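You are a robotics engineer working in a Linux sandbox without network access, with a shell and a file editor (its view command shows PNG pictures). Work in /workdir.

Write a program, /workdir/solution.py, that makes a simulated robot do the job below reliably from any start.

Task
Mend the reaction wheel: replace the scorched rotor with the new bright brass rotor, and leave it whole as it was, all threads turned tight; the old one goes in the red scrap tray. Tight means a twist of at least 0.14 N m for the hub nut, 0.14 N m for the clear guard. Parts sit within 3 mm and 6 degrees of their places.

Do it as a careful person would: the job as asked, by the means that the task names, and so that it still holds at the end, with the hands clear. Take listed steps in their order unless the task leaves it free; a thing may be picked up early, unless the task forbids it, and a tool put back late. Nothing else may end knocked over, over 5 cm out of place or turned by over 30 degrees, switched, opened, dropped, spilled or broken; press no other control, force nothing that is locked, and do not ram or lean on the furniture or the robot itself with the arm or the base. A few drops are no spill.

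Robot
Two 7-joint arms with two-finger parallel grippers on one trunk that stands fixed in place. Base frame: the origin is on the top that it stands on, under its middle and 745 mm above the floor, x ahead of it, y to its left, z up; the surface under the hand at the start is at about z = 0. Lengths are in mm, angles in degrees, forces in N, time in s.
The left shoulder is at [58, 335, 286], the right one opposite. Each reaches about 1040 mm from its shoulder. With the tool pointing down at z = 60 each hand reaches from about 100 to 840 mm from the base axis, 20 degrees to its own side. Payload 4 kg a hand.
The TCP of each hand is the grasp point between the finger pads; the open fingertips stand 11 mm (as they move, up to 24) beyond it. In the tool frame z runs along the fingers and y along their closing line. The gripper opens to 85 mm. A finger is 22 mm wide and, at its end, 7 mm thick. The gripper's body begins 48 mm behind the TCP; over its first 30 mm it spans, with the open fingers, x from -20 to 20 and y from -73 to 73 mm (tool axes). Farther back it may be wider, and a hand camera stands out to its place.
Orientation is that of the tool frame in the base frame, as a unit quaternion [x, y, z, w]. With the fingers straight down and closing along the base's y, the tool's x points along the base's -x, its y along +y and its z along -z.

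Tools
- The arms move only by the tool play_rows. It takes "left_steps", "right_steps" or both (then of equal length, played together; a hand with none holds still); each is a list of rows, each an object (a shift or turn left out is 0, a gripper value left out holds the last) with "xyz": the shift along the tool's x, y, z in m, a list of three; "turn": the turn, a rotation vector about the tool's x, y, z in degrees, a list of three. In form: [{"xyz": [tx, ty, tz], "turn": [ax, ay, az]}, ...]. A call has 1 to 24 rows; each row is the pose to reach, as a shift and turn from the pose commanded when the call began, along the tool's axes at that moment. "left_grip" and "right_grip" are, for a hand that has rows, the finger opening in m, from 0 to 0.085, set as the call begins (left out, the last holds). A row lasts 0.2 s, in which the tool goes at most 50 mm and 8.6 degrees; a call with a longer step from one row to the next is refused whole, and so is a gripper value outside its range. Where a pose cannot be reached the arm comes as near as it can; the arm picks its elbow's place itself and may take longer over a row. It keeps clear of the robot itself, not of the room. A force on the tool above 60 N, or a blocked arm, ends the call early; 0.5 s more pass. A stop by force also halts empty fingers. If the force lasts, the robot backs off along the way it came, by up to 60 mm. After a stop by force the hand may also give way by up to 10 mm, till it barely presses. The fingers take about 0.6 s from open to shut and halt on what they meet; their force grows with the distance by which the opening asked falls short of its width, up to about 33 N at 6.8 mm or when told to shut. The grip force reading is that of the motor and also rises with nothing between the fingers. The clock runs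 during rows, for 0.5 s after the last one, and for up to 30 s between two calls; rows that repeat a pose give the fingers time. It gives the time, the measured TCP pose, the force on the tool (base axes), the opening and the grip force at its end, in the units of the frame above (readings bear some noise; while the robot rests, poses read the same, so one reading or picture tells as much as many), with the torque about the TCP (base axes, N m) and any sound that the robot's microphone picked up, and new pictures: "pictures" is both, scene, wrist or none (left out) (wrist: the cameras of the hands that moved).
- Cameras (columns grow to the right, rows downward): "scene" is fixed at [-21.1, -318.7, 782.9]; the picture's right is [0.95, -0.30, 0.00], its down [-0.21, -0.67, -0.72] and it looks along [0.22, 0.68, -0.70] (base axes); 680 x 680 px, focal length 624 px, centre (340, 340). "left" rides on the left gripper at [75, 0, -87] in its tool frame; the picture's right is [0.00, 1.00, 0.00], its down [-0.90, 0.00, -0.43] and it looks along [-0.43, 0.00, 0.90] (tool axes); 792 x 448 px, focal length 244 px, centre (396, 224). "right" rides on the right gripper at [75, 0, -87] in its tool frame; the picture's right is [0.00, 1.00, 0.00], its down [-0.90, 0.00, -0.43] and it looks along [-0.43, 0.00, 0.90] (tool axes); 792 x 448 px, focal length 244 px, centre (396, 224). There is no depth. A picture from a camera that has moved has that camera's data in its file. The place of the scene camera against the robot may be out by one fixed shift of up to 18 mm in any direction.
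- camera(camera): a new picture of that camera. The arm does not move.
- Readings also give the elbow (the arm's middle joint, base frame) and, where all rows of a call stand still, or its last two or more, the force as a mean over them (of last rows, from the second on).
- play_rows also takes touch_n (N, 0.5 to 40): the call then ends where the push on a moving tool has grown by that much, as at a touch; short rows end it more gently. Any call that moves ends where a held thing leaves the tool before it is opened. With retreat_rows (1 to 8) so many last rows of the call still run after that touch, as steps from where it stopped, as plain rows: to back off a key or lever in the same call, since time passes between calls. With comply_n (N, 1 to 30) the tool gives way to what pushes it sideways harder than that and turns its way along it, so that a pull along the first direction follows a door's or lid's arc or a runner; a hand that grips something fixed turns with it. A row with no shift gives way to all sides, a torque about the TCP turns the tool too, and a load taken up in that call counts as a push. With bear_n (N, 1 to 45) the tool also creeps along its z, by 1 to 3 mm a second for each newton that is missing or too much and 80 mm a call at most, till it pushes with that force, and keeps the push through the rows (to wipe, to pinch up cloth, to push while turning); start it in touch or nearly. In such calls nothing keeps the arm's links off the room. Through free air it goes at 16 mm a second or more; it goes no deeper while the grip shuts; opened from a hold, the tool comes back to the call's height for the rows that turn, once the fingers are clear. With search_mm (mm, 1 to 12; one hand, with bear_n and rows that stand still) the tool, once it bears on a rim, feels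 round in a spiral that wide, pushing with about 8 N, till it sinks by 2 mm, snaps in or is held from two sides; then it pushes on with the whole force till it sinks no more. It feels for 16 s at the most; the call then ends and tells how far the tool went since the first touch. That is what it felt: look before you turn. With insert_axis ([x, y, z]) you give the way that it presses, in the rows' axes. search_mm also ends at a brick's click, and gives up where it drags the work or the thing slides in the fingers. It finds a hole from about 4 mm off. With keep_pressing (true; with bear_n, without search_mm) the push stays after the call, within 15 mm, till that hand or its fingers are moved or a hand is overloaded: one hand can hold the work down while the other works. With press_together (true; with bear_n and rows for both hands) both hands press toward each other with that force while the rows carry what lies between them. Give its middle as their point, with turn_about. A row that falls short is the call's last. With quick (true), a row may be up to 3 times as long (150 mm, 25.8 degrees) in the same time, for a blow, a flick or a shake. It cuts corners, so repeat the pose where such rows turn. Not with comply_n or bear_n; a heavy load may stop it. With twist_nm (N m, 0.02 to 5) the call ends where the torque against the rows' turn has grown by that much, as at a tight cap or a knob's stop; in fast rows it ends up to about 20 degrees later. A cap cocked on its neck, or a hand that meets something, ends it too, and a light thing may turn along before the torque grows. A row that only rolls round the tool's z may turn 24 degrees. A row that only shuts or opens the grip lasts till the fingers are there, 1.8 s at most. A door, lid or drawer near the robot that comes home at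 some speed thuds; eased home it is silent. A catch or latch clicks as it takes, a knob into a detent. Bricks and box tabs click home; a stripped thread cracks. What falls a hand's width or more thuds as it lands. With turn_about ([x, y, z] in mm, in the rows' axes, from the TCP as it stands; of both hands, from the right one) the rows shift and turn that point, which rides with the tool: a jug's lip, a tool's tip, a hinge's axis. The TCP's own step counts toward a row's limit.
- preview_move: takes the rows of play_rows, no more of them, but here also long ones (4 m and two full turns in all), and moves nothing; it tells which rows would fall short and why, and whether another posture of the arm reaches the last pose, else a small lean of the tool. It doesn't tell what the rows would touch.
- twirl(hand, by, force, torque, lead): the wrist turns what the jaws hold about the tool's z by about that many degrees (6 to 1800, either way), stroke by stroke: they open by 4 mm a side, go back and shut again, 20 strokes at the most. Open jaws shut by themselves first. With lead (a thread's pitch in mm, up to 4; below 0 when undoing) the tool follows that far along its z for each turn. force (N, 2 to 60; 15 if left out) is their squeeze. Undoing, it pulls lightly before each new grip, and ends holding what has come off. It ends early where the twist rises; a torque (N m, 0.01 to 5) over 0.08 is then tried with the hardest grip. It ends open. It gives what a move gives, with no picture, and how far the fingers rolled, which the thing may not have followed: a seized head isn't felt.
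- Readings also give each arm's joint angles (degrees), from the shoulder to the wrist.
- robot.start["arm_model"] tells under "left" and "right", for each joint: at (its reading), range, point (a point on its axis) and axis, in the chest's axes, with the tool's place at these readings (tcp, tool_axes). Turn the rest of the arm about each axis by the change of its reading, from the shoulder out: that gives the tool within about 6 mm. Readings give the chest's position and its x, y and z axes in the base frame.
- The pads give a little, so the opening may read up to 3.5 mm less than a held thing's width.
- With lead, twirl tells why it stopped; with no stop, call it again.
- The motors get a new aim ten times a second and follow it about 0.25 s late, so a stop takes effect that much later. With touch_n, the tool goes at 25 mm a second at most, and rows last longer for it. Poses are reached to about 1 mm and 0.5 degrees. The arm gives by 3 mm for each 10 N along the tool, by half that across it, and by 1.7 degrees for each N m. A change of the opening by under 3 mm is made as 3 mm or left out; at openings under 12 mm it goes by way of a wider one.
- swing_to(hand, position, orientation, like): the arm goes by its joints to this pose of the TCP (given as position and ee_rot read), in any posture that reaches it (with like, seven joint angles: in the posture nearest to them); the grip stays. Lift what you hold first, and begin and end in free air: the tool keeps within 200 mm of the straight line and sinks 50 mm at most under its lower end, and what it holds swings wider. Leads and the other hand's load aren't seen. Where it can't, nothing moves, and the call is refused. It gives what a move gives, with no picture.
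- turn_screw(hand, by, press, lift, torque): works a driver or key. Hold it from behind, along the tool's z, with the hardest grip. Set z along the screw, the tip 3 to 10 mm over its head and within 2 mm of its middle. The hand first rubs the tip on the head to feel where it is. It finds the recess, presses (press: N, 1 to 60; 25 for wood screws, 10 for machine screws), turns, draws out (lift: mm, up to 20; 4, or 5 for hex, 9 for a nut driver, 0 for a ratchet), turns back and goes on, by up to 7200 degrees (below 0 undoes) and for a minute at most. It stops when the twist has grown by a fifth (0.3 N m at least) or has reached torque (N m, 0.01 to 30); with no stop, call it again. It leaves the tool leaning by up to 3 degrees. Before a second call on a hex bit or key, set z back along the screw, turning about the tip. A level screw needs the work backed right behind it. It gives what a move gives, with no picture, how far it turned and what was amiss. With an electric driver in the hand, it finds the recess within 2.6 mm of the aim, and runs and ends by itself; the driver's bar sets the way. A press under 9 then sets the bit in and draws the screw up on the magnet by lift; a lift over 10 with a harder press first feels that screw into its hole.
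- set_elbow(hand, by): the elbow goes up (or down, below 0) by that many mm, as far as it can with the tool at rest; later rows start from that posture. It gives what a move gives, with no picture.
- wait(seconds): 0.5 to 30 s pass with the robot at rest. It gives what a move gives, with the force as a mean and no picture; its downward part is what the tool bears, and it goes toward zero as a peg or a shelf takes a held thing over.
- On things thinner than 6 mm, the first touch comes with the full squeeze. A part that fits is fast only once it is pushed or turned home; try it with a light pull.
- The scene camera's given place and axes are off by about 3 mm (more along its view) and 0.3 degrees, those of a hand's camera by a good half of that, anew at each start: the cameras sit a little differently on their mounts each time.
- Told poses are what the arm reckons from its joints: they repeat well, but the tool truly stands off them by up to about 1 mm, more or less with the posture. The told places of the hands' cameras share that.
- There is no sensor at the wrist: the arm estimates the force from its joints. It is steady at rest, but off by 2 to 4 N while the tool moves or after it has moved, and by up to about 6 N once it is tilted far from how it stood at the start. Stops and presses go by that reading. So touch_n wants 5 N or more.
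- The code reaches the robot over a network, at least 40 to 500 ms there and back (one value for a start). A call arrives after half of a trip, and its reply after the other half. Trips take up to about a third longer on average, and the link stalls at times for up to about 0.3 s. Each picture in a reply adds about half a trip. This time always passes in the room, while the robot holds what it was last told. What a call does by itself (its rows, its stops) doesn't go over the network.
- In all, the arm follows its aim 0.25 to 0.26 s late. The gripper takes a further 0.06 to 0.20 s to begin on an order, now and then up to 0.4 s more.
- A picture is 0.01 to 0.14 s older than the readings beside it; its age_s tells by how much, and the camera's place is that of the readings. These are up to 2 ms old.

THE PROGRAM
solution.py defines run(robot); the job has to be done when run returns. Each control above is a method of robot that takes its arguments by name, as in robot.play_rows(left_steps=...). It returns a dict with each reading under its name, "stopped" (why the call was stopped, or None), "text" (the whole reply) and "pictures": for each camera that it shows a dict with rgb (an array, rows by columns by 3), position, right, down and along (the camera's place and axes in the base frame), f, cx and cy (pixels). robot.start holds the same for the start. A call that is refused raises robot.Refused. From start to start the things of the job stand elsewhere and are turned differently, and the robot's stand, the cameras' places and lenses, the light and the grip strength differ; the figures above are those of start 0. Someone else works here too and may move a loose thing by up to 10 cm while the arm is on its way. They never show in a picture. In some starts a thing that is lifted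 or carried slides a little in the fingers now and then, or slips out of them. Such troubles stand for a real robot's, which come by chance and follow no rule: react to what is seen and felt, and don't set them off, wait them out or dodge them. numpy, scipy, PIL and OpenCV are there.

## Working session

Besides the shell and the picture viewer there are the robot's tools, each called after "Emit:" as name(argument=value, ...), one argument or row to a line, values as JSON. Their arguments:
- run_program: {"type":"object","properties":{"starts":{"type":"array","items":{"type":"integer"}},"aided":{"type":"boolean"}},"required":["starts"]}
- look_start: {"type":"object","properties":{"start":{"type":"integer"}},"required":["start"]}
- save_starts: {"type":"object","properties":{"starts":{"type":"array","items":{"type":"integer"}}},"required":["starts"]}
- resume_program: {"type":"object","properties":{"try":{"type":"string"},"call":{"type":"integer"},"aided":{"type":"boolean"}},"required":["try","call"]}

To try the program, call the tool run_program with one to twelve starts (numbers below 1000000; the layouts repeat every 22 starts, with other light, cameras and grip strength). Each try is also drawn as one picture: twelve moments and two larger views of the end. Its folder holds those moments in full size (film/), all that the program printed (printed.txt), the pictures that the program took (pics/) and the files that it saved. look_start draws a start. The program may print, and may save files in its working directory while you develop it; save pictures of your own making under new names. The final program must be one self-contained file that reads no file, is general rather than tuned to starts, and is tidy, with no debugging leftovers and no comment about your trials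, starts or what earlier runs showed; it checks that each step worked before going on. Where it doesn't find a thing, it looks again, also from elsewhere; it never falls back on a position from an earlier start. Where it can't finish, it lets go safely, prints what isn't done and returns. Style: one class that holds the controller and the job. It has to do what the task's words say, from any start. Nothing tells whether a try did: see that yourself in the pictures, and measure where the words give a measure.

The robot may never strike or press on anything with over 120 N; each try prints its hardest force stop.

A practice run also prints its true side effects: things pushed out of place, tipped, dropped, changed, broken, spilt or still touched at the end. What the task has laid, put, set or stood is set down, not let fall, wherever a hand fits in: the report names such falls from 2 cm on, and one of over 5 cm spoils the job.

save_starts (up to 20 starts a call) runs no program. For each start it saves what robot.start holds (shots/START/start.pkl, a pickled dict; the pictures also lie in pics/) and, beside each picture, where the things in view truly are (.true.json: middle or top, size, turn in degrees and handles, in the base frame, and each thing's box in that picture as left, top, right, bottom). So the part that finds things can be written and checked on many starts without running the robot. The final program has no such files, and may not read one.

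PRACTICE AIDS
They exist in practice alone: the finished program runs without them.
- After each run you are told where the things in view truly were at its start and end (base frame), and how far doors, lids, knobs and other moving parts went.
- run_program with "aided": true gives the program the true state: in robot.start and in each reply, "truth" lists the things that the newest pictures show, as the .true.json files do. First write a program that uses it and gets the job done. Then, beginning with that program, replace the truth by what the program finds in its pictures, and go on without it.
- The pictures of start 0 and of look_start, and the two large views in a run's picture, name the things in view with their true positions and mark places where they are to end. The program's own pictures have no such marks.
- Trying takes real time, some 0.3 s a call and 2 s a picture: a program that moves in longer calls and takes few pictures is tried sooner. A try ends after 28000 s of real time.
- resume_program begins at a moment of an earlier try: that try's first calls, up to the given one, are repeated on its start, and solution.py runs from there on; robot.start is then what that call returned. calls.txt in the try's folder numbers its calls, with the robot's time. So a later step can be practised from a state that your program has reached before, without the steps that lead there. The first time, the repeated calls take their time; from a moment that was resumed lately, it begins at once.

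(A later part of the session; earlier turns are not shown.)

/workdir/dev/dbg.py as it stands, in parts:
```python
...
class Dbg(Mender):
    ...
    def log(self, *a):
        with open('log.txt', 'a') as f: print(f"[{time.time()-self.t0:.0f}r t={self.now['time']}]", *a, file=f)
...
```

Emit:
run_program(
  starts=[5,0,1,16],
  aided=true,
)

```text
start 5: the program ran to its end; ended at 559 s after 323 calls; force stops 0; side effects: rw disc is still touched; picture: runs/016_start5/film.png
truly, at the start (base frame, mm): wheel motor base middle [140.0, 85.0, 34.0], turned -70.0 degrees; bright brass rotor middle [55.0, 203.0, 8.0], turned -16.0 degrees; encoder disc middle [140.0, 85.0, 52.0], turned -70.0 degrees; clear guard middle [140.0, 85.0, 55.0], turned -70.0 degrees; scorched rotor middle [140.0, 85.0, 38.0], turned -70.0 degrees; scrap top [284.0, 310.0, 4.0], turned -105.0 degrees; leaflet middle [393.0, 18.0, 133.0], turned -132.0 degrees; red scrap tray middle [284.0, 310.0, 15.0], turned -105.0 degrees
truly, at the end (base frame, mm): wheel motor base middle [143.0, 83.0, 34.0], turned -71.0 degrees; bright brass rotor middle [143.0, 83.0, 38.0], turned -57.0 degrees; encoder disc middle [143.0, 83.0, 73.0], turned -76.0 degrees; hub nut middle [260.0, 151.0, 6.0], turned -35.0 degrees; clear guard middle [101.0, -169.0, 43.0], turned -25.0 degrees; scorched rotor middle [285.0, 308.0, 12.0], turned -176.0 degrees; scrap top [284.0, 310.0, 4.0], turned -105.0 degrees; leaflet middle [393.0, 18.0, 133.0], turned -132.0 degrees; red scrap tray middle [284.0, 310.0, 15.0], turned -105.0 degrees
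[t=559] FAILED Traceback (most recent call last):
  File "solution.py", line 1149, in run
    try: d.mend()
         ~~~~~~^^
  File "solution.py", line 1095, in mend
    self.slide_on(name)
    ~~~~~~~~~~~~~^^^^^^
  File "solution.py", line 1138, in f
    r = getattr(Mender, name)(self, *a, **k)
  File "solution.py", line 1045, in slide_on
    raise Trouble(f"the {name} doesn't go on the shaft")
<run_path>.Trouble: the disc doesn't go on the shaft

[t=559] end

start 0: the program ran to its end; ended at 772 s after 484 calls; force stops 0; side effects: none; picture: runs/016_start0/film.png
truly, at the start (base frame, mm): wheel motor base middle [189.0, 367.0, 34.0], turned -99.0 degrees; bright brass rotor middle [166.0, 67.0, 8.0], turned 88.0 degrees; encoder disc middle [189.0, 367.0, 52.0], turned -99.0 degrees; hub nut middle [189.0, 367.0, 65.0], turned -99.0 degrees; clear guard middle [189.0, 367.0, 55.0], turned -99.0 degrees; scorched rotor middle [189.0, 367.0, 38.0], turned -99.0 degrees; scrap top [75.0, 195.0, 4.0], turned 14.0 degrees; leaflet middle [402.0, 346.0, 133.0], turned -82.0 degrees; bronze filter middle [355.0, -305.0, 22.0], turned -90.0 degrees; microfibre cloth middle [450.0, 1049.0, 223.0], its own corners [[610.0, 1223.0, 223.0], [287.0, 1208.0, 224.0], [296.0, 885.0, 223.0], [618.0, 900.0, 225.0]], 100% lying open
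truly, at the end (base frame, mm): wheel motor base middle [190.0, 352.0, 34.0], turned -113.0 degrees; bright brass rotor middle [191.0, 352.0, 38.0], turned 27.0 degrees; encoder disc middle [190.0, 352.0, 52.0], turned -112.0 degrees; hub nut middle [190.0, 352.0, 65.0], turned 6.0 degrees; clear guard middle [319.0, -28.0, 43.0], turned -19.0 degrees; scorched rotor middle [79.0, 194.0, 12.0], turned -179.0 degrees; scrap top [75.0, 195.0, 4.0], turned 14.0 degrees; bronze filter middle [355.0, -305.0, 22.0], turned -90.0 degrees; red scrap tray middle [75.0, 195.0, 15.0], turned 14.0 degrees
[t=772] FAILED Traceback (most recent call last):
  File "solution.py", line 1149, in run
    try: d.mend()
         ~~~~~~^^
  File "solution.py", line 1091, in mend
    self.fetch(name, self.main)
    ~~~~~~~~~~^^^^^^^^^^^^^^^^^
  File "solution.py", line 1138, in f
    r = getattr(Mender, name)(self, *a, **k)
  File "solution.py", line 946, in fetch
    if self.sight_part(name, pose):
       ~~~~~~~~~~~~~~~^^^^^^^^^^^^
  File "solution.py", line 1138, in f
    r = getattr(Mender, name)(self, *a, **k)
  File "solution.py", line 839, in sight_part
    raise Trouble(f"the {name} isn't where it was")
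<run_path>.Trouble: the guard isn't where it was

[t=772] end

start 1: the program ran to its end; ended at 444 s after 226 calls; force stops 0; side effects: rw base is still touched; picture: runs/016_start1/film.png
truly, at the start (base frame, mm): wheel motor base middle [249.0, 186.0, 34.0], turned -112.0 degrees; bright brass rotor middle [29.0, 200.0, 8.0], turned 84.0 degrees; encoder disc middle [249.0, 186.0, 52.0], turned -112.0 degrees; hub nut middle [249.0, 186.0, 65.0], turned -112.0 degrees; clear guard middle [249.0, 186.0, 55.0], turned -112.0 degrees; scorched rotor middle [249.0, 186.0, 38.0], turned -112.0 degrees; scrap top [371.0, 427.0, 4.0], turned -118.0 degrees; leaflet middle [383.0, -12.0, 133.0], turned -126.0 degrees; red scrap tray middle [371.0, 427.0, 15.0], turned -118.0 degrees
truly, at the end (base frame, mm): wheel motor base middle [252.0, 186.0, 34.0], turned -100.0 degrees; bright brass rotor middle [29.0, 200.0, 8.0], turned 84.0 degrees; encoder disc middle [463.0, 303.0, 6.0], turned -72.0 degrees; hub nut middle [368.0, 287.0, 6.0], turned -92.0 degrees; clear guard middle [145.0, 47.0, 43.0], turned -109.0 degrees; scorched rotor middle [252.0, 186.0, 38.0], turned -101.0 degrees; scrap top [371.0, 427.0, 4.0], turned -118.0 degrees; leaflet middle [383.0, -12.0, 133.0], turned -126.0 degrees; red scrap tray middle [371.0, 427.0, 15.0], turned -118.0 degrees
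[t=444] FAILED elf, *a, **k)
  File "solution.py", line 1061, in take_off
    self.shift(self.wheel_pose(name, OVER_SHAFT - part.seat, heading), 5 if name == "guard" else 2.5, free=False)
    ~~~~~~~~~~^^^^^^^^^^^^^^^^^^^^^^^^^^^^^^^^^^^^^^^^^^^^^^^^^^^^^^^^^^^^^^^^^^^^^^^^^^^^^^^^^^^^^^^^^^^^^^^^^^^
  File "solution.py", line 380, in shift
    stop = self.play(*self.timed(way, step, roll_step, ease=step > 5), **options)
  File "solution.py", line 1125, in play
    try: stop = super().play(places, turns, **k)
                ~~~~~~~~~~~~^^^^^^^^^^^^^^^^^^^^
  File "solution.py", line 162, in play
    raise Dropped(f"the {self.held} left the fingers")
<run_path>.Dropped: the scorched rotor left the fingers

[t=444] end

start 16: the program ran to its end; ended at 142 s after 79 calls; force stops 0; side effects: none; picture: runs/016_start16/film.png
truly, at the start (base frame, mm): wheel motor base middle [358.0, 367.0, 34.0], turned -162.0 degrees; bright brass rotor middle [175.0, 240.0, 8.0], turned -117.0 degrees; encoder disc middle [358.0, 367.0, 52.0], turned -162.0 degrees; hub nut middle [358.0, 367.0, 65.0], turned -162.0 degrees; clear guard middle [358.0, 367.0, 55.0], turned -162.0 degrees; scorched rotor middle [358.0, 367.0, 38.0], turned -162.0 degrees; scrap top [309.0, 598.0, 4.0], turned -104.0 degrees; leaflet middle [508.0, 171.0, 133.0], turned -142.0 degrees; red scrap tray middle [309.0, 598.0, 15.0], turned -104.0 degrees
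truly, at the end (base frame, mm): wheel motor base middle [358.0, 366.0, 34.0], turned -161.0 degrees; bright brass rotor middle [175.0, 240.0, 8.0], turned -117.0 degrees; encoder disc middle [358.0, 366.0, 52.0], turned -161.0 degrees; hub nut middle [358.0, 366.0, 65.0], turned -161.0 degrees; clear guard middle [358.0, 366.0, 60.0], turned -36.0 degrees; scorched rotor middle [358.0, 366.0, 38.0], turned -161.0 degrees; scrap top [309.0, 598.0, 4.0], turned -104.0 degrees; leaflet middle [508.0, 171.0, 133.0], turned -142.0 degrees; red scrap tray middle [309.0, 598.0, 15.0], turned -104.0 degrees; window sash middle [379.0, -474.0, 720.0], turned to 0.0 degrees (shut 0.0, open 80.0)
truly, parts that move: window sash turns from 0 (shut) to 80 (open) degrees: 0 at the start, 0 to 0 on the way, 0 at the end
[t=142] FAILED , name)(self, *a, **k)
  File "solution.py", line 1061, in take_off
    self.shift(self.wheel_pose(name, OVER_SHAFT - part.seat, heading), 5 if name == "guard" else 2.5, free=False)
    ~~~~~~~~~~^^^^^^^^^^^^^^^^^^^^^^^^^^^^^^^^^^^^^^^^^^^^^^^^^^^^^^^^^^^^^^^^^^^^^^^^^^^^^^^^^^^^^^^^^^^^^^^^^^^
  File "solution.py", line 380, in shift
    stop = self.play(*self.timed(way, step, roll_step, ease=step > 5), **options)
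  File "solution.py", line 1125, in play
    try: stop = super().play(places, turns, **k)
                ~~~~~~~~~~~~^^^^^^^^^^^^^^^^^^^^
  File "solution.py", line 162, in play
    raise Dropped(f"the {self.held} left the fingers")
<run_path>.Dropped: the guard left the fingers

[t=142] end
```

```bash
cd /workdir; cat > dev/log.sh <<'E'
# log.sh run_start  [sed range]
sed -e 's/\.0\b//g' -e 's/^\[[0-9]*r t=\([0-9]*\)[^]]*\]/\1/' -e 's/\[ */[/g' -e 's/  */ /g' -e 's/\. / /g' -e 's/\.\]/]/g' -e 's/stopped in row \([0-9]*\) ([a-z]* hand): /STOP\1 /' -e 's/; the comm.*//' -e "s/'//g" /workdir/runs/$1/log.txt | cut -c1-${2:-170}
E
sh dev/log.sh 016_start16
```

```text
0 > survey
1 play 2 r p=[376.2 9.3 400.6] h=180 F=[0.5 1.5 -0.6] Tz=0.21 w=85.1 el=[165 -224 679] 
8 play 28 r p=[230.1 -250.3 400.1] h=-0 F=[1 2.5 0.7] Tz=0.16 w=85.1 el=[-57 -374 687] 
8 snap 1 wheel [358, 367, 34] y-162 | brass rotor [175, 240, 8] y-117 | disc [358, 367, 52] y-162 | guard [358, 367, 55] y-162 | scorched rotor [358, 367, 38] y-162
9 play 2 l p=[433.1 467.2 400.2] h=-180 F=[0.4 -1.9 -0.6] Tz=0.11 w=85.1 el=[159 313 694] 
9 snap 2 wheel [358, 367, 34] y-162 | brass rotor [175, 240, 8] y-117 | disc [358, 367, 52] y-162 | guard [358, 367, 55] y-162 | scorched rotor [358, 367, 38] y-162
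16 play 27 l p=[229.6 250.3 399.8] h=0 F=[1.2 -1.2 0.4] Tz=0.16 w=85.1 el=[32 492 673] 
16 snap 3 wheel [358, 367, 34] y-162 | brass rotor [175, 240, 8] y-117 | disc [358, 367, 52] y-162 | guard [358, 367, 55] y-162 | scorched rotor [358, 367, 38] y-162
20 play 14 l p=[60 639.8 399.6] h=90 F=[1.4 -1.7 -0.4] Tz=0.16 w=85.1 el=[-165 439 623] 
26 snap 4 wheel [358, 367, 34] y-162 | brass rotor [175, 240, 8] y-117 | disc [358, 367, 52] y-162 | nut [358, 367, 65] y-162 | guard [358, 367, 55] y-162 | scorched roto
26 found [358.4 363.6 18.4] [308.5 597 76.3] {brass rotor: array([177., 242., 0])} [446.3 248.7 218.4]
26 > calibrate
34 play 14 {opening: 85} l p=[358.1 364.2 133.4] h=11 F=[0.8 -0.2 -0.1] Tz=0.25 w=85.1 el=[164 396 687] 
35 play 1 l p=[358.8 363.3 134.8] h=12 F=[0.8 -0.2 -0.5] Tz=0.23 w=85.1 el=[163 396 688] 
35 snap 5 wheel [358, 367, 34] y-162 | brass rotor [175, 240, 8] y-117 | disc [358, 367, 52] y-162 | nut [358, 367, 65] y-162 | guard [358, 367, 55] y-162 | scorched roto
38 play 12 l p=[358.1 364 134.8] h=86 F=[1 -0.6 0 ] Tz=0.18 w=85.1 el=[164 362 691] 
38 snap 6 wheel [358, 367, 34] y-162 | brass rotor [175, 240, 8] y-117 | disc [358, 367, 52] y-162 | nut [358, 367, 65] y-162 | guard [358, 367, 55] y-162 | scorched roto
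43 play 21 l p=[358.8 364.1 135.2] h=-64 F=[1.3 -1.1 -0.7] Tz=0.14 w=85.1 el=[161 440 678] 
43 snap 7 wheel [358, 367, 34] y-162 | brass rotor [175, 240, 8] y-117 | disc [358, 367, 52] y-162 | nut [358, 367, 65] y-162 | guard [358, 367, 55] y-162 | scorched roto
43 wheel [358.5 366 18.3] mount [0.43, 0.7, -3.56, -0.01, 0.02, 0] span (np.float64(-63.556563846396884), np.float64(86.44343615360312))
43 > take_off guard
45 play 2 l p=[358.8 366.4 182.7] h=-64 F=[0.4 -0.7 -0.8] Tz=0.06 w=85.1 el=[120 421 692] 
45 > see_wheel
45 snap 8 wheel [358, 367, 34] y-162 | brass rotor [175, 240, 8] y-117 | disc [358, 367, 52] y-162 | guard [358, 367, 55] y-162 | scorched rotor [358, 367, 38] y-162
45 < see_wheel True
45 wheel [358.4 366 18.3] mount [0.43, 0.7, -3.56, -0.01, 0.02, 0] span (np.float64(-63.556563846396884), np.float64(86.44343615360312))
45 > take guard [358.4 366 12 ] -63.6
46 play 1 {opening: 48} l p=[357.8 365.8 143.3] h=-64 F=[0.3 -0.6 0.4] Tz=0.09 w=48.3 el=[155 444 680] 
47 play 1 l p=[358 365.8 129.3] h=-64 F=[1.4 0.1 -0.1] Tz=0.3 w=48.3 el=[168 448 675] 
47 > lower ([358.4 366 106.7],-64,0) 8
50 play 10 {touch_n: 8} l p=[358.5 366.4 106.9] h=-64 F=[0.6 -0.9 0.9] Tz=0.03 w=48.3 el=[188 453 667] 
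50 play 1 l p=[358.5 366.4 106.9] h=-64 F=[0.6 -0.8 0.7] Tz=0.03 w=48.3 el=[188 453 667] 
52 play 2 {opening: 0} l p=[358.4 366.3 107 ] h=-64 F=[-0.4 -1 0.9] Tz=-0.02 w=33.6 el=[188 453 667] 
52 > roll 150 1
56 play 18 l p=[358.5 366.4 107.7] h=86 F=[0.6 -1.5 0.4] Tz=0.2 w=33.6 el=[192 357 684] 
56 < roll (None, np.float64(150))
57 play 2 {opening: 48} l p=[358.5 366.4 107.6] h=86 F=[0.5 -1.7 0.3] Tz=0.2 w=48.8 el=[192 357 684] 
61 play 13 l p=[358.3 365.9 107.6] h=-64 F=[0.8 -0.5 0.5] Tz=0.17 w=48.8 el=[187 451 667] 
61 > see_wheel
61 snap 9 wheel [358, 367, 34] y-162 | brass rotor [175, 240, 8] y-117 | disc [358, 367, 52] y-162 | nut [358, 367, 65] y-162 | guard [358, 367, 56] y-12 | scorched rotor
61 < see_wheel True
61 wheel [358.3 366 18.5] mount [0.43, 0.7, -3.56, -0.01, 0.02, 0] span (np.float64(-63.556563846396884), np.float64(86.44343615360312))
62 play 1 l p=[358.5 366.1 107.7] h=-64 F=[0.4 -0.4 0.6] Tz=0.17 w=48.8 el=[187 451 667] 
63 play 2 {opening: 0} l p=[358.4 366.1 107.7] h=-64 F=[0.4 -0.6 0.6] Tz=0.15 w=33.6 el=[187 451 667] 
63 > roll 150 1
67 play 18 l p=[358.6 366.6 108.2] h=86 F=[0.5 0.1 0.4] Tz=0.17 w=33.6 el=[193 356 684] 
67 < roll (None, np.float64(150))
69 play 2 {opening: 48} l p=[358.6 366.6 108.1] h=86 F=[0.4 0.2 0.2] Tz=0.16 w=48.1 el=[193 356 684] 
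72 play 13 l p=[358.8 366.4 107.5] h=-64 F=[0.1 -1.4 -1 ] Tz=0.35 w=48.1 el=[190 452 667] 
73 play 1 l p=[358.8 366.3 107.5] h=-64 F=[0.2 -1.3 -1.1] Tz=0.36 w=48.1 el=[190 452 667] 
74 play 2 {opening: 0} l p=[358.5 366.2 107.6] h=-64 F=[0.8 -1 -0.6] Tz=0.32 w=34 el=[190 452 667] 
74 > roll 150 1
79 play 18 l p=[358.2 366.3 108.1] h=86 F=[0 -0.9 -3.1] Tz=0.41 w=34 el=[191 356 685] 
79 < roll (None, np.float64(150))
82 play 2 {opening: 48} l p=[358.3 366.4 109 ] h=86 F=[-0.7 -1.3 0.2] Tz=0.27 w=48.1 el=[191 357 685] 
85 play 13 l p=[358.1 366.1 108.6] h=-64 F=[0.2 -0.7 0.2] Tz=0.08 w=48.1 el=[186 447 669] 
86 play 1 l p=[358.2 366.1 108.6] h=-63 F=[0.3 -0.2 0.1] Tz=0.07 w=48.1 el=[186 447 669] 
87 play 2 {opening: 0} l p=[358.4 366.2 108.8] h=-63 F=[0.2 -0.4 0.4] Tz=0.11 w=33.6 el=[186 447 669] 
87 > roll 150 1
91 play 18 l p=[358.5 366.5 109.3] h=86 F=[-0.1 -0.2 -0.8] Tz=0.15 w=33.6 el=[191 355 685] 
91 < roll (None, np.float64(150))
92 play 2 {opening: 48} l p=[358.5 366.4 109.3] h=86 F=[-0.4 -0.5 -1 ] Tz=0.16 w=48.8 el=[191 355 685] 
95 play 13 l p=[358.3 365.9 109.1] h=-64 F=[1.5 -2.1 0.4] Tz=0.15 w=48.8 el=[188 450 668] 
95 > see_wheel
95 snap 10 wheel [358, 367, 34] y-162 | brass rotor [175, 240, 8] y-117 | disc [358, 367, 52] y-162 | nut [358, 367, 65] y-162 | guard [358, 367, 58] y77 | scorched rotor
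95 < see_wheel True
95 wheel [358.3 365.8 18.5] mount [0.43, 0.7, -3.56, -0.01, 0.02, 0] span (np.float64(-63.556563846396884), np.float64(86.44343615360312))
96 play 1 l p=[358.2 366 109.1] h=-64 F=[1.1 -2.4 0.3] Tz=0.17 w=48.8 el=[188 449 668] 
98 play 2 {opening: 0} l p=[358.4 365.9 109.3] h=-64 F=[2.9 -1.8 0.5] Tz=0.25 w=33.6 el=[187 450 669] 
98 > roll 150 1
102 play 18 l p=[358.2 366.7 110.2] h=87 F=[1.4 2.5 -1.1] Tz=-0.01 w=33.6 el=[190 354 684] 
102 < roll (None, np.float64(150))
104 play 2 {opening: 48} l p=[358.1 366.7 110.1] h=87 F=[0.4 -1.2 -1.5] Tz=0 w=48.1 el=[190 354 684] 
107 play 13 l p=[358.4 366 110 ] h=-64 F=[0.2 -1.3 0.6] Tz=0.33 w=48.1 el=[185 445 670] 
108 play 1 l p=[358.5 365.8 109.7] h=-63 F=[0.1 -1.6 0.9] Tz=0.3 w=48.1 el=[185 443 670] 
109 play 2 {opening: 0} l p=[358.4 365.8 109.9] h=-63 F=[0.2 -1.5 0.9] Tz=0.27 w=34 el=[185 443 670] 
109 > roll 150 1
114 play 18 l p=[358.3 366.8 110.6] h=87 F=[1.5 3 -0.9] Tz=0.2 w=34 el=[190 353 685] 
114 < roll (None, np.float64(150))
114 > comes_along
115 play 2 l p=[357 365.1 110.7] h=87 F=[0.5 -0.6 -12.2] Tz=0.12 w=34 el=[190 353 685] 
116 play 2 l p=[358.6 366 110.5] h=87 F=[-0.6 -1.1 -2.1] Tz=0.15 w=34 el=[190 354 685] 
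116 < comes_along False
117 play 2 {opening: 48} l p=[358.3 365.5 110.7] h=87 F=[0.2 -1.2 -0.9] Tz=0.2 w=48.1 el=[190 352 685] 
120 play 13 l p=[358.3 365.5 110.3] h=-64 F=[0.5 -1.3 0.8] Tz=0.32 w=48.1 el=[185 445 670] 
121 play 1 l p=[358.4 365.5 110.5] h=-64 F=[0.6 -1.2 0.7] Tz=0.31 w=48.1 el=[185 445 671] 
122 play 2 {opening: 0} l p=[358.5 365.5 110.6] h=-64 F=[1.1 -1.1 1.1] Tz=0.3 w=33.6 el=[185 445 671] 
122 > roll 150 1
126 play 18 l p=[358.4 365.5 111.2] h=87 F=[1.3 -0.8 -0.1] Tz=0.21 w=33.6 el=[188 353 685] 
126 < roll (None, np.float64(150))
126 > comes_along
127 play 2 l p=[357.3 365.4 111.4] h=86 F=[1 -1.1 -11.1] Tz=0.2 w=33.6 el=[189 354 686] 
128 play 2 l p=[358.4 365.7 111.3] h=86 F=[-0.4 -1.4 -1.1] Tz=0.24 w=33.6 el=[190 354 685] 
128 < comes_along False
129 play 2 {opening: 48} l p=[358.5 365.7 111.3] h=86 F=[1 -1.6 -0.4] Tz=0.24 w=48.8 el=[189 354 685] 
133 play 13 l p=[357.8 365.6 110.9] h=-64 F=[1 0.6 0.1] Tz=0.15 w=48.8 el=[185 441 672] 
133 > see_wheel
133 snap 11 wheel [358, 366, 34] y-161 | brass rotor [175, 240, 8] y-117 | disc [358, 366, 52] y-161 | nut [358, 366, 65] y-161 | guard [358, 366, 60] y168 | scorched rot
133 < see_wheel True
133 wheel [358.3 365.4 18.8] mount [0.43, 0.7, -3.56, -0.01, 0.02, 0] span (np.float64(-63.556563846396884), np.float64(86.44343615360312))
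134 play 1 l p=[357.9 365.6 111 ] h=-64 F=[0.6 0.7 0.3] Tz=0.15 w=48.8 el=[185 441 672] 
135 play 2 {opening: 0} l p=[358.3 365.8 111.2] h=-63 F=[1.8 1.5 0.5] Tz=0.16 w=33.6 el=[185 441 672] 
135 > roll 150 1
139 play 18 l p=[358.2 365.3 111.4] h=87 F=[0.3 -1.5 -0.6] Tz=-0.09 w=33.6 el=[188 351 686] 
139 < roll (None, np.float64(150))
139 > comes_along
140 play 2 l p=[359.2 365.9 115 ] h=86 F=[0.4 -1.7 -1.9] Tz=0.15 w=33.6 el=[186 351 687] 
140 < comes_along True
142 DROP l p=[359 365.9 146.1] h=86 F=[0.7 -1.5 -1.4] Tz=0.14 w=0 el=[155 346 695] ght_elbow: [-58.1, -375, 686.9]
left joints allow a turn about the tools z of: [340, -180]
chest position: [-0, -0.1, 285.9]
chest axes: [[1, 0, 0], [0, 1, 0], [0, 0, 1]]
STOP7 the held thing left the tool
142 ## FAILED , name)(self, *a, **k)
 File "solution.py", line 1061, in take_off
 self.shift(self.wheel_pose(name, OVER_SHAFT - part.seat, heading), 5 if name == "guard" else 2.5, free=False)
 ~~~~~~~~~~^^^^^^^^^^^^^^^^^^^^^^^^^^^^^^^^^^^^^^^^^^^^^^^^^^^^^^^^^^^^^^^^^^^^^^^^^^^^^^^^^^^^^^^^^^^^^^^^^^^
 File "solution.py", line 380, in shift
 stop = self.play(*self.timed(way, step, roll_step, ease=step > 5), **options)
 File "solution.py", line 1125, in play
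 try: stop = super().play(places, turns, **k)
 ~~~~~~~~~~~~^^^^^^^^^^^^^^^^^^^^
 File "solution.py", line 162, in play
 raise Dropped(f"the {self.held} left the fingers")
<run_path>.Dropped: the guard left the fingers

142 ## end
```

```bash
cd /workdir; sh dev/log.sh 016_start1 | grep -v -E "^ " | sed -e 's/ el=.*\] / /' | awk '$1>130' | grep -v -E "opening: (0|37)|> roll|< roll|play 1[38] |play 1 r" | cut -c1-140 | head -120
```

```text
132 play 2 {opening: 48} l p=[250.3 186 108.9] h=44 F=[-2.1 -1.1 2.1] Tz=0.03 w=48.1 
136 play 1 l p=[250 186.3 110.1] h=-107 F=[-1.7 -1 0.8] Tz=-0.22 w=48.1 
137 play 1 l p=[250 186.3 110.1] h=-107 F=[-1.4 -0.7 0.6] Tz=-0.22 w=48.1 
138 play 1 l p=[251.1 185.7 110 ] h=-107 F=[-1.5 -1 0.4] Tz=-0.24 w=48.1 
144 > comes_along
145 play 2 l p=[250.2 186.1 111.7] h=43 F=[-0.8 -0.7 -10.1] Tz=-0.18 w=33.5 
147 play 2 l p=[250.2 186.1 111.7] h=43 F=[-1.8 0.4 0 ] Tz=-0.16 w=33.5 
147 < comes_along False
148 play 2 {opening: 48} l p=[250.2 185.9 111.6] h=43 F=[-1 -0.7 0.7] Tz=-0.12 w=47.6 
152 > see_wheel
152 snap 11 wheel [250, 186, 34] y-112 | brass rotor [29, 200, 8] y84 | disc [251, 186, 52] y-112 | nut [250, 186, 65] y-112 | guard [250, 1
152 < see_wheel True
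152 wheel [251.3 185.8 68 ] mount [0.35, 0.58, -0.99, 0.09, 0.18, 0.08] span (np.float64(-106.68332973011732), np.float64(43.31667026988268)
153 play 1 l p=[251.2 185.9 111.4] h=-107 F=[-2.5 -0.7 -0.6] Tz=0 w=47.6 
159 > comes_along
160 play 2 l p=[250.9 186 114.7] h=43 F=[-0.6 -0.3 -1 ] Tz=-0.15 w=33.5 
160 < comes_along True
163 play 14 l p=[251 185.5 182.7] h=43 F=[-0.4 0.2 -2.4] Tz=-0.17 w=33.5 
163 > park
163 > hover [144.1 46.9 0 ] ([144 47.1 94.7],-73,0)
170 play 23 l p=[122.3 118.4 154.3] h=-74 F=[-2.1 -1.2 -0.5] Tz=-0.06 w=33.5 
170 < hover True
170 snap 12 wheel [251, 186, 34] y-112 | brass rotor [29, 200, 8] y84 | disc [251, 186, 52] y-112 | nut [251, 186, 65] y-112 | guard [122, 1
170 > vacant  .
170 < vacant .
170 > set_down [144.1 46.9 0 ] -73.5 0
173 play 6 l p=[144.4 46.9 135.2] h=-74 F=[-1.4 0.4 -0.7] Tz=-0.25 w=33.5 
174 play 2 l p=[144 47.1 112.7] h=-73 F=[-1.5 -1.2 1.2] Tz=0.01 w=33.5 
174 > lower ([144 47.1 88.7],-73,0)
177 play 10 {touch_n: 6} l p=[144.6 47.4 95.4] h=-73 F=[-1.7 -2 2.4] Tz=-0.09 w=33.5 STOP10 the force on the tool changed by as much as was 
177 < lower 6.7
178 play 2 {opening: 48} l p=[144.6 47.4 95.4] h=-73 F=[-2.1 -2.1 1.8] Tz=-0.14 w=48.4 
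180 play 6 l p=[144.2 47.1 129.4] h=-73 F=[-2 -1 0.1] Tz=-0.06 w=48.9 
180 < set_down True
180 > take_off nut
184 play 12 l p=[250.6 185.7 113.2] h=-107 F=[-0.5 -1 2.5] Tz=-0.06 w=48.9 
184 > see_wheel
184 snap 13 wheel [251, 186, 34] y-112 | brass rotor [29, 200, 8] y84 | disc [251, 186, 52] y-112 | nut [251, 186, 65] y-112 | guard [145, 4
184 < see_wheel True
184 wheel [251.7 186 68 ] mount [0.35, 0.58, -0.99, 0.09, 0.18, 0.08] span (np.float64(-106.68332973011732), np.float64(43.31667026988268))
184 > take nut [251.7 186 59 ] -106.7
188 play 1 l p=[251.6 186.5 102.7] h=-107 F=[-0.5 -0.1 2.5] Tz=-0.01 w=36.9 
188 > lower ([251.7 186 84.4],-107,0) 8
190 play 8 {touch_n: 8} l p=[251.3 186.2 84.6] h=-107 F=[-1.1 -0.6 2.2] Tz=-0.07 w=36.4 
191 play 1 l p=[251.5 186.2 84.9] h=-107 F=[-1 -0.6 2.4] Tz=-0.06 w=36.4 
203 > see_wheel
203 snap 14 wheel [253, 186, 34] y-100 | brass rotor [29, 200, 8] y84 | disc [253, 186, 52] y-100 | nut [253, 186, 65] y20 | guard [145, 47,
203 < see_wheel False
203 wheel [251.7 186 68 ] mount [0.35, 0.58, -0.99, 0.09, 0.18, 0.08] span (np.float64(-106.68332973011732), np.float64(43.31667026988268))
205 play 1 l p=[252.2 185.9 84.6] h=-107 F=[-1.5 1 0.8] Tz=-0.12 w=37.2 
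218 play 1 l p=[251.8 186.2 85.7] h=-107 F=[-1.7 0.3 1.6] Tz=-0.13 w=37.7 
230 play 1 l p=[251.7 186 86.2] h=-107 F=[-1.2 -1.3 0.1] Tz=-0.14 w=36.9 
240 > see_wheel
240 snap 15 wheel [251, 186, 34] y-100 | brass rotor [29, 200, 8] y84 | disc [252, 186, 52] y-100 | nut [251, 186, 67] y110 | guard [145, 47
240 < see_wheel False
240 wheel [251.7 186 68 ] mount [0.35, 0.58, -0.99, 0.09, 0.18, 0.08] span (np.float64(-106.68332973011732), np.float64(43.31667026988268))
242 play 1 l p=[251.8 185.8 86.5] h=-107 F=[-2.8 -0.3 1.5] Tz=-0.01 w=37.2 
254 play 1 l p=[251.6 186 87 ] h=-106 F=[-2.4 -1.2 -0.5] Tz=-0.06 w=36.9 
266 play 1 l p=[251.7 185.8 87.6] h=-107 F=[-0.7 -1.1 0.6] Tz=0.01 w=36.9 
276 > see_wheel
276 snap 16 wheel [251, 186, 34] y-100 | brass rotor [29, 200, 8] y84 | disc [252, 186, 52] y-100 | nut [251, 186, 69] y-160 | guard [145, 4
276 < see_wheel False
276 wheel [251.7 186 68 ] mount [0.35, 0.58, -0.99, 0.09, 0.18, 0.08] span (np.float64(-106.68332973011732), np.float64(43.31667026988268))
278 play 1 l p=[251.9 186.1 88.2] h=-107 F=[-2 -2 1.5] Tz=-0.04 w=37.2 
290 play 1 l p=[251.6 186 88.6] h=-107 F=[-1 -0.9 0.1] Tz=-0.08 w=36.4 
301 play 1 l p=[251.7 186.2 89.1] h=-107 F=[-2.9 -0.6 0.8] Tz=-0.11 w=36.9 
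312 > see_wheel
312 snap 17 wheel [251, 186, 34] y-100 | brass rotor [29, 200, 8] y84 | disc [252, 186, 52] y-100 | nut [251, 186, 70] y-70 | guard [145, 47
312 < see_wheel False
312 wheel [251.7 186 68 ] mount [0.35, 0.58, -0.99, 0.09, 0.18, 0.08] span (np.float64(-106.68332973011732), np.float64(43.31667026988268))
314 play 1 l p=[251.6 186.3 89.6] h=-107 F=[-0.8 -0.7 1 ] Tz=-0.13 w=37.2 
320 > comes_along
321 play 2 l p=[251.8 186.2 91.4] h=43 F=[-1.8 -2.1 -8.6] Tz=-0.08 w=23.7 
322 play 2 l p=[251.9 185.7 90.2] h=43 F=[-2.2 -1 1.7] Tz=-0.11 w=23.7 
322 < comes_along False
328 play 1 l p=[251.8 185.6 89.9] h=-107 F=[-1.5 0.2 0.4] Tz=-0.16 w=37.7 
334 > comes_along
335 play 2 l p=[251.8 186.2 91.5] h=43 F=[-0.6 -0.7 -9.4] Tz=-0.09 w=23.7 
336 play 2 l p=[252.1 186 90.8] h=43 F=[1.6 -0.7 1.2] Tz=-0.09 w=23.7 
336 < comes_along False
342 play 1 l p=[251.8 186.1 91 ] h=-107 F=[-1.8 -2.5 -0.5] Tz=-0.3 w=36.9 
348 > comes_along
349 play 2 l p=[251.4 186 91.5] h=43 F=[-1.4 -0.4 -8 ] Tz=-0.15 w=22.4 
350 play 2 l p=[252 185.8 91.4] h=43 F=[-3.6 -2 1.9] Tz=-0.14 w=22.4 
350 < comes_along False
355 > see_wheel
355 snap 18 wheel [252, 186, 34] y-100 | brass rotor [29, 200, 8] y84 | disc [252, 186, 52] y-100 | nut [252, 186, 72] y20 | guard [145, 47,
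355 < see_wheel False
355 wheel [251.7 186 68 ] mount [0.35, 0.58, -0.99, 0.09, 0.18, 0.08] span (np.float64(-106.68332973011732), np.float64(43.31667026988268))
357 play 1 l p=[251.5 185.9 91.2] h=-107 F=[-0.4 -0.9 1.2] Tz=-0.02 w=37.2 
362 > comes_along
364 play 2 l p=[251.5 186.2 91.9] h=43 F=[-1.5 -1.9 -10.3] Tz=0.01 w=23.7 
365 play 2 l p=[252 185.9 91.9] h=43 F=[-2.5 -1.2 -0.2] Tz=0.01 w=23.7 
365 < comes_along False
371 play 1 l p=[252.2 186.6 91.5] h=-107 F=[0 -0.5 0.8] Tz=-0.14 w=37.7 
372 play 1 l p=[251.9 185.6 91.5] h=-107 F=[-0.3 -0.1 0.5] Tz=-0.16 w=37.7 
377 > comes_along
379 play 2 l p=[251.8 186 95.8] h=43 F=[-0.2 0.1 0.2] Tz=-0.14 w=23.9 
379 < comes_along True
381 play 7 l p=[251.6 186 113 ] h=43 F=[-3 -1.3 0.5] Tz=-0.25 w=23.9 
381 > park
381 > hover [368.1 286.9 0 ] ([368.1 286.9 25.4],-8,0)
385 play 15 l p=[293.6 297.7 84.9] h=-7 F=[-0.8 -1.3 2.4] Tz=-0.02 w=23.9 
385 < hover True
385 snap 19 wheel [252, 186, 34] y-100 | brass rotor [29, 200, 8] y84 | disc [252, 186, 52] y-100 | nut [293, 297, 66] y-92 | guard [145, 47
385 > vacant  .
385 < vacant .
385 > set_down [368.1 286.9 0 ] -8 0
388 play 6 l p=[367.5 286.4 65.4] h=-8 F=[-0.9 -1.1 1.4] Tz=-0.18 w=23.9 
390 play 2 l p=[368 286.7 42.8] h=-8 F=[-0.9 -1.8 1.2] Tz=-0.06 w=23.9 
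390 > lower ([368.1 286.9 19.4],-8,0)
392 play 10 {touch_n: 6} l p=[368.7 287.2 25.5] h=-8 F=[-1.8 -1 2.1] Tz=-0.16 w=23.9 STOP10 the force on the tool changed by as much as was 
392 < lower 6.1
396 play 6 l p=[368.3 286.8 55.6] h=-8 F=[-0.4 -0.8 -0.3] Tz=-0.14 w=36.9 
396 < set_down True
396 > take_off disc
399 play 7 l p=[251.2 186.5 116.2] h=-32 F=[-1.2 -0.6 1 ] Tz=-0.03 w=36.9 
399 > see_wheel
399 snap 20 wheel [252, 186, 34] y-100 | brass rotor [29, 200, 8] y84 | disc [252, 186, 52] y-100 | nut [368, 287, 6] y-92 | guard [145, 47,
399 < see_wheel True
```

```bash
cd /workdir; f(){ sh dev/log.sh $1 200 | grep -v -E "^ " | sed -e 's/ el=\[[^]]*\]//' -e 's/ mount.*//' -e 's/the force on the tool changed.*/touch/' | awk -v a=$2 -v b=$3 '$1>=a && $1<=b' | grep -v -E "> (roll|lower|see_wheel|vacant)|< (see_wheel True|hover True)" | cut -c1-150; }; f 016_start1 190 203; echo; f 016_start1 399 450; echo; f 016_start5 505 560
```

```text
190 play 8 {touch_n: 8} l p=[251.3 186.2 84.6] h=-107 F=[-1.1 -0.6 2.2] Tz=-0.07 w=36.4 
191 play 1 l p=[251.5 186.2 84.9] h=-107 F=[-1 -0.6 2.4] Tz=-0.06 w=36.4 
193 play 2 {opening: 0} l p=[250.7 186.6 84 ] h=-107 F=[-3.1 0 2.6] Tz=-0.08 w=23.9 
198 play 18 l p=[252 185.8 84.4] h=43 F=[-1 -1.4 -2.9] Tz=-0.09 w=22.4 
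198 < roll (None, np.float64(150))
200 play 2 {opening: 37} l p=[251.8 185.7 85 ] h=43 F=[-1.5 -1.1 0.6] Tz=-0.15 w=37.2 
203 play 13 l p=[252.1 185.9 84.5] h=-107 F=[-1.6 0.8 0.8] Tz=-0.14 w=37.2 
203 snap 14 wheel [253, 186, 34] y-100 | brass rotor [29, 200, 8] y84 | disc [253, 186, 52] y-100 | nut [253, 186, 65] y20 | guard [145, 47, 43] y-109
203 < see_wheel False
203 wheel [251.7 186 68 ]

399 play 7 l p=[251.2 186.5 116.2] h=-32 F=[-1.2 -0.6 1 ] Tz=-0.03 w=36.9 
399 snap 20 wheel [252, 186, 34] y-100 | brass rotor [29, 200, 8] y84 | disc [252, 186, 52] y-100 | nut [368, 287, 6] y-92 | guard [145, 47, 43] y-109
399 wheel [252.7 185.4 79.9]
399 > take disc [252.7 185.4 46 ] -31.7
401 play 1 {opening: 36} l p=[252.6 185.6 106 ] h=-32 F=[-1.8 -0.6 2.1] Tz=0.07 w=36.9 
402 play 1 l p=[252.6 185.5 90.7] h=-32 F=[-0.8 0.2 1.7] Tz=0 w=36.9 
404 play 7 {touch_n: 8} l p=[252.6 185.4 74.4] h=-32 F=[-1.2 -0.9 1 ] Tz=0.12 w=36.9 
405 play 1 l p=[252.6 185.4 74.5] h=-32 F=[-1.2 -1.1 0.8] Tz=0.11 w=36.9 
407 play 2 {opening: 0} l p=[252.6 185.4 74.5] h=-31 F=[-0.8 -1 1 ] Tz=0.05 w=20.3 
411 play 17 l p=[252.9 185 116 ] h=-31 F=[-1.1 -0.7 -0.8] Tz=-0.12 w=20.3 
411 > park
411 > hover [464.1 302.9 0 ] ([464 302.9 27.9],-4,0)
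415 play 12 l p=[389.2 308.2 87.3] h=-4 F=[0 0.4 1.5] Tz=-0.01 w=20.3 
415 snap 21 wheel [252, 186, 34] y-100 | brass rotor [29, 200, 8] y84 | disc [388, 308, 65] y-72 | nut [368, 287, 6] y-92 | guard [145, 47, 43] y-109 
415 < vacant .
415 > set_down [464.1 302.9 0 ] -3.8 0
418 play 6 l p=[464 303.9 67.6] h=-4 F=[-0.9 -1.2 0.6] Tz=0.03 w=20.3 
419 play 2 l p=[463.3 302.6 45.7] h=-4 F=[0.9 -1.9 0.4] Tz=0 w=20.3 
420 play 1 l p=[463.7 302.7 45.9] h=-4 F=[0.3 -1.7 0.4] Tz=0 w=20.3 
423 play 10 {touch_n: 6} l p=[463.5 303 28.6] h=-4 F=[-1.1 -0.2 2 ] Tz=-0.04 w=20.3 STOP10 touch
423 < lower 6.7
424 play 2 {opening: 36} l p=[463.6 303.1 28.5] h=-4 F=[-0.8 -0.3 1.4] Tz=-0.02 w=36.4 
426 play 6 l p=[464.1 302.5 57.6] h=-4 F=[-0.8 -0.6 1.2] Tz=0.03 w=36.4 
426 < set_down True
426 > take_off scorched rotor
429 play 8 l p=[252.3 185.3 109 ] h=-32 F=[-0.6 -1.2 1.4] Tz=-0.16 w=36.4 
429 snap 22 wheel [252, 186, 34] y-100 | brass rotor [29, 200, 8] y84 | disc [463, 303, 6] y-72 | nut [368, 287, 6] y-92 | guard [145, 47, 43] y-109 |
429 wheel [252.9 185.5 79.9]
429 > take scorched rotor [252.9 185.5 30 ] -31.7
432 play 1 {opening: 70} l p=[253.2 184.8 89.1] h=-32 F=[-0.6 -1.4 1.2] Tz=0.05 w=70.5 
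433 play 1 l p=[253.1 185.2 73.5] h=-32 F=[-1.6 -2.7 1 ] Tz=-0.06 w=70.5 
436 play 9 {touch_n: 8} l p=[252.6 184.9 51.1] h=-32 F=[-1.7 -2.1 1.9] Tz=-0.02 w=70.5 
437 play 1 l p=[252.8 184.8 51.4] h=-32 F=[-1.6 -1.9 2 ] Tz=-0.03 w=70.5 
438 play 1 l p=[253.2 185.9 51.5] h=-32 F=[-1.6 -1.9 1.4] Tz=-0.05 w=70.5 
439 play 2 {opening: 0} l p=[253 185.6 51.5] h=-32 F=[-1.7 -1.4 1.7] Tz=0.03 w=55.1 
443 DROP l p=[253.2 185.8 90.5] h=-32 F=[-0.9 -2.3 -0.1] Tz=-0.25 w=31.7 ight_elbow: [-53.9, -382, 688]
443 ## FAILED elf, *a, **k)
443 ## end

505 play 25 {opening: 85} l p=[324.2 257.7 81.6] h=-89 F=[0.5 0.5 1.2] Tz=0 w=85.3 
505 > see_part brass rotor [325.2 183 0 ] 130
505 snap 28 wheel [142, 83, 34] y-71 | brass rotor [325, 181, 8] y-81 | disc [-27, -153, 6] y-109 | nut [260, 151, 6] y-35 | guard [101, -169, 43] y-2
505 > outline  brass rotor [325.2 183 0 ]
505 < outline (array([325.8, 181.3, 0 ]), np.float64(1))
505 < see_part [325.8 181.3 0 ]
505 < sight_part .
505 > take brass rotor [325.8 181.3 0 ] -89 0
507 play 2 {opening: 70} l p=[326.1 181.6 58.3] h=-89 F=[-0.6 -0.6 0.6] Tz=0.01 w=70.4 
508 play 1 l p=[326.4 182.2 44.2] h=-89 F=[0.7 -0.3 1.1] Tz=0.08 w=70.4 
509 play 1 l p=[326.6 182.3 44.1] h=-89 F=[0.2 -0.5 1 ] Tz=0.08 w=70.4 
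509 play 1 l p=[326.6 180.9 44.2] h=-89 F=[0 -0.5 1.7] Tz=0.04 w=70.4 
512 play 9 {touch_n: 8} l p=[326.3 180.8 21.5] h=-89 F=[-1.4 -1.1 1 ] Tz=-0.07 w=70.4 
513 play 1 l p=[326.4 180.9 21.7] h=-89 F=[-1.4 -1 0.9] Tz=-0.07 w=70.4 
513 play 1 l p=[326.1 181.8 21.6] h=-89 F=[-0.3 0.1 1.1] Tz=-0.11 w=70.4 
515 play 2 {opening: 0} l p=[326.1 181.8 21.5] h=-89 F=[-0.6 -0.1 1.2] Tz=-0.14 w=55.1 
517 play 6 l p=[325.5 181.5 47.2] h=-89 F=[-1.2 0.9 -2.7] Tz=-0.08 w=55.1 
517 > slide_on brass rotor
517 > hover [142.4 81.7 19.5] ([142.3 82.1 109.6],-66,0) (0, 30)
521 play 12 l p=[111.9 150.7 108.8] h=-66 F=[1.9 0.9 -1.7] Tz=-0.07 w=55.1 
521 snap 29 wheel [142, 83, 34] y-71 | brass rotor [112, 152, 95] y-57 | disc [-27, -153, 6] y-109 | nut [260, 151, 6] y-35 | guard [101, -169, 43] y-
521 wheel [142.8 82.9 19.6]
523 play 6 l p=[142.6 83.3 109.9] h=-66 F=[-1.4 -0.5 -2.6] Tz=-0.05 w=55.1 
524 play 1 l p=[142.5 83.2 102.9] h=-66 F=[-1 -1 -2.3] Tz=0.03 w=55.1 
530 play 23 {touch_n: 6} l p=[142.4 83 51.7] h=-66 F=[1.1 -0.1 -2.8] Tz=0 w=55.1 STOP23 touch
530 < lower 5.1
531 play 2 {opening: 70} l p=[142.4 83 51.7] h=-66 F=[1.2 0 0 ] Tz=0 w=70 
533 play 6 l p=[142.5 83.4 85.6] h=-66 F=[0.1 1.1 -0.5] Tz=0.01 w=70 
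533 > fetch disc left
533 > sight_part disc ([-27.2 -153.3 27.9],-100,0)
533 > hover [-27.2 -153.3 0 ] ([-27.2 -153.3 27.9],-100,0) (60, 100)
536 play 12 {opening: 85} l p=[-20.6 -116.2 87.8] h=-100 F=[-0.2 -0.4 1.9] Tz=-0.06 w=84.7 
536 > see_part disc [-27.2 -153.3 0 ] 130
536 snap 30 wheel [143, 83, 34] y-71 | brass rotor [143, 83, 38] y-57 | disc [-27, -153, 6] y-109 | nut [260, 151, 6] y-35 | guard [101, -169, 43] y-2
536 > outline  disc [-27.2 -153.3 0 ]
536 < outline (array([-26.8, -153 , 0 ]), np.float64(0.7))
536 > outline  disc [102.8 -195.3 0 ]
536 < outline (array([101.1, -195.7, 0 ]), np.float64(0.3))
536 > outline  disc [52.8 -153.3 0 ]
536 < outline (array([51.8, -155.2, 0 ]), np.float64(0.2))
536 < see_part [-26.8 -153 0 ]
536 < sight_part .
536 > take disc [-26.8 -153 0 ] -100.2 0
538 play 2 {opening: 36} l p=[-26.8 -152.8 59.5] h=-100 F=[0.8 1 -0.1] Tz=-0.04 w=36 
539 play 1 l p=[-26.7 -153.1 44.1] h=-100 F=[0.3 1.1 1.9] Tz=0.02 w=36 
541 play 7 {touch_n: 8} l p=[-26.9 -153 27.8] h=-100 F=[0.1 0.6 0.9] Tz=0.03 w=36 
542 play 1 l p=[-26.9 -153.1 28.2] h=-100 F=[0.2 0.7 0.9] Tz=0.03 w=36 
543 play 2 {opening: 0} l p=[-26.9 -153.2 28.1] h=-100 F=[0.2 0.6 0.9] Tz=0.02 w=21.8 
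545 play 6 l p=[-26.8 -152.8 52.6] h=-100 F=[1.1 0.9 0.5] Tz=-0.05 w=21.8 
545 > slide_on disc
545 > hover [142.8 82.9 19.6] ([142.9 82.7 115.9],-66,0) (0, 30)
552 play 25 l p=[111.8 151.2 115.3] h=-66 F=[0 0 1.3] Tz=-0.02 w=21.8 
552 snap 31 wheel [143, 83, 34] y-71 | brass rotor [143, 83, 38] y-57 | disc [111, 153, 94] y-76 | nut [260, 151, 6] y-35 | guard [101, -169, 43] y-25
552 wheel [143.2 82.5 19.4]
555 play 6 l p=[143.3 82 116.1] h=-66 F=[0 -0.2 1 ] Tz=-0.02 w=21.8 
556 play 1 l p=[143.3 81.9 110 ] h=-66 F=[-0.3 0.1 -0.2] Tz=-0.05 w=21.8 
556 play 1 l p=[143.4 81.9 109.6] h=-66 F=[-0.4 0 0.1] Tz=-0.02 w=21.8 
559 play 17 {touch_n: 6} l p=[143.4 82.7 94.5] h=-66 F=[-1.9 0.3 1.9] Tz=-0.02 w=21.8 STOP8 touch
559 < lower 25.6
559 ## FAILED Traceback (most recent call last):
559 ## end
```

```bash
cd /workdir; grep snap runs/016_start0/log.txt | sed -e 's/\.0//g' -e 's/^\[[0-9]*r t=//' | grep -o -E "^[0-9.]*\] snap [0-9]*|wheel \[[^|]*|nut \[[^|]*" | tr '\n' ' ' | sed -e 's/ \([0-9.]*\] snap\)/\n\1/g' | tail -32
```

```text
56.1] snap 7 wheel [189, 367, 34] y-99  nut [189, 367, 65] y-99 
57.7] snap 8 wheel [189, 367, 34] y-99  nut [189, 367, 65] y-99 
72.8] snap 9 wheel [189, 367, 34] y-99  nut [189, 367, 65] y-99 
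105.2] snap 10 wheel [188, 367, 34] y-99  nut [188, 367, 65] y-99 
137] snap 11 wheel [188, 366, 34] y-99  nut [188, 366, 65] y-99 
176.6] snap 12 wheel [188, 365, 34] y-99  nut [188, 365, 65] y-99 
189.4] snap 13 wheel [188, 365, 34] y-99  nut [188, 365, 65] y-99 
205.8] snap 14 wheel [188, 365, 34] y-99  nut [188, 365, 65] y22 
237.6] snap 15 wheel [187, 364, 34] y-99  nut [187, 364, 67] y21 
268.7] snap 16 wheel [187, 363, 34] y-98  nut [187, 363, 68] y21 
300.4] snap 17 wheel [187, 363, 34] y-98  nut [187, 363, 69] y22 
332.1] snap 18 wheel [186, 363, 34] y-98  nut [186, 363, 70] y21 
368.9] snap 19 wheel [187, 361, 34] y-98  nut [187, 361, 72] y21 
408.8] snap 20 wheel [188, 361, 34] y-97  nut [203, 142, 66] y5 
421.4] snap 21 wheel [188, 361, 34] y-97  nut [224, 214, 6] y5 
435.6] snap 22 wheel [188, 361, 34] y-97  nut [224, 214, 6] y5 
448.6] snap 23 wheel [188, 361, 34] y-97  nut [224, 214, 6] y5 
469.2] snap 24 wheel [188, 360, 34] y-97  nut [224, 214, 6] y5 
484.4] snap 25 wheel [188, 360, 34] y-97  nut [224, 214, 6] y5 
498.5] snap 26 wheel [188, 360, 34] y-97  nut [224, 214, 6] y5 
514.3] snap 27 wheel [188, 360, 34] y-97  nut [224, 214, 6] y5 
526.6] snap 28 wheel [188, 360, 34] y-97  nut [224, 214, 6] y5 
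539.2] snap 29 wheel [188, 360, 34] y-97  nut [224, 214, 6] y5 
550.8] snap 30 wheel [188, 360, 34] y-97  nut [188, 285, 93] y21 
568.1] snap 31 wheel [189, 358, 34] y-98  nut [189, 358, 72] y-98 
600.8] snap 32 wheel [189, 357, 34] y-98  nut [189, 357, 71] y-98 
633.2] snap 33 wheel [189, 356, 34] y-98  nut [189, 356, 70] y-98 
665.5] snap 34 wheel [190, 356, 34] y-99  nut [190, 356, 68] y-98 
697.9] snap 35 wheel [190, 354, 34] y-99  nut [190, 354, 67] y-99 
728.9] snap 36 wheel [191, 353, 34] y-99  nut [191, 353, 66] y-98 
770.5] snap 37 wheel [190, 352, 34] y-113  nut [190, 352, 65] y6 
772.1] snap 38 wheel [190, 352, 34] y-113  nut [190, 352, 65] y6  
```

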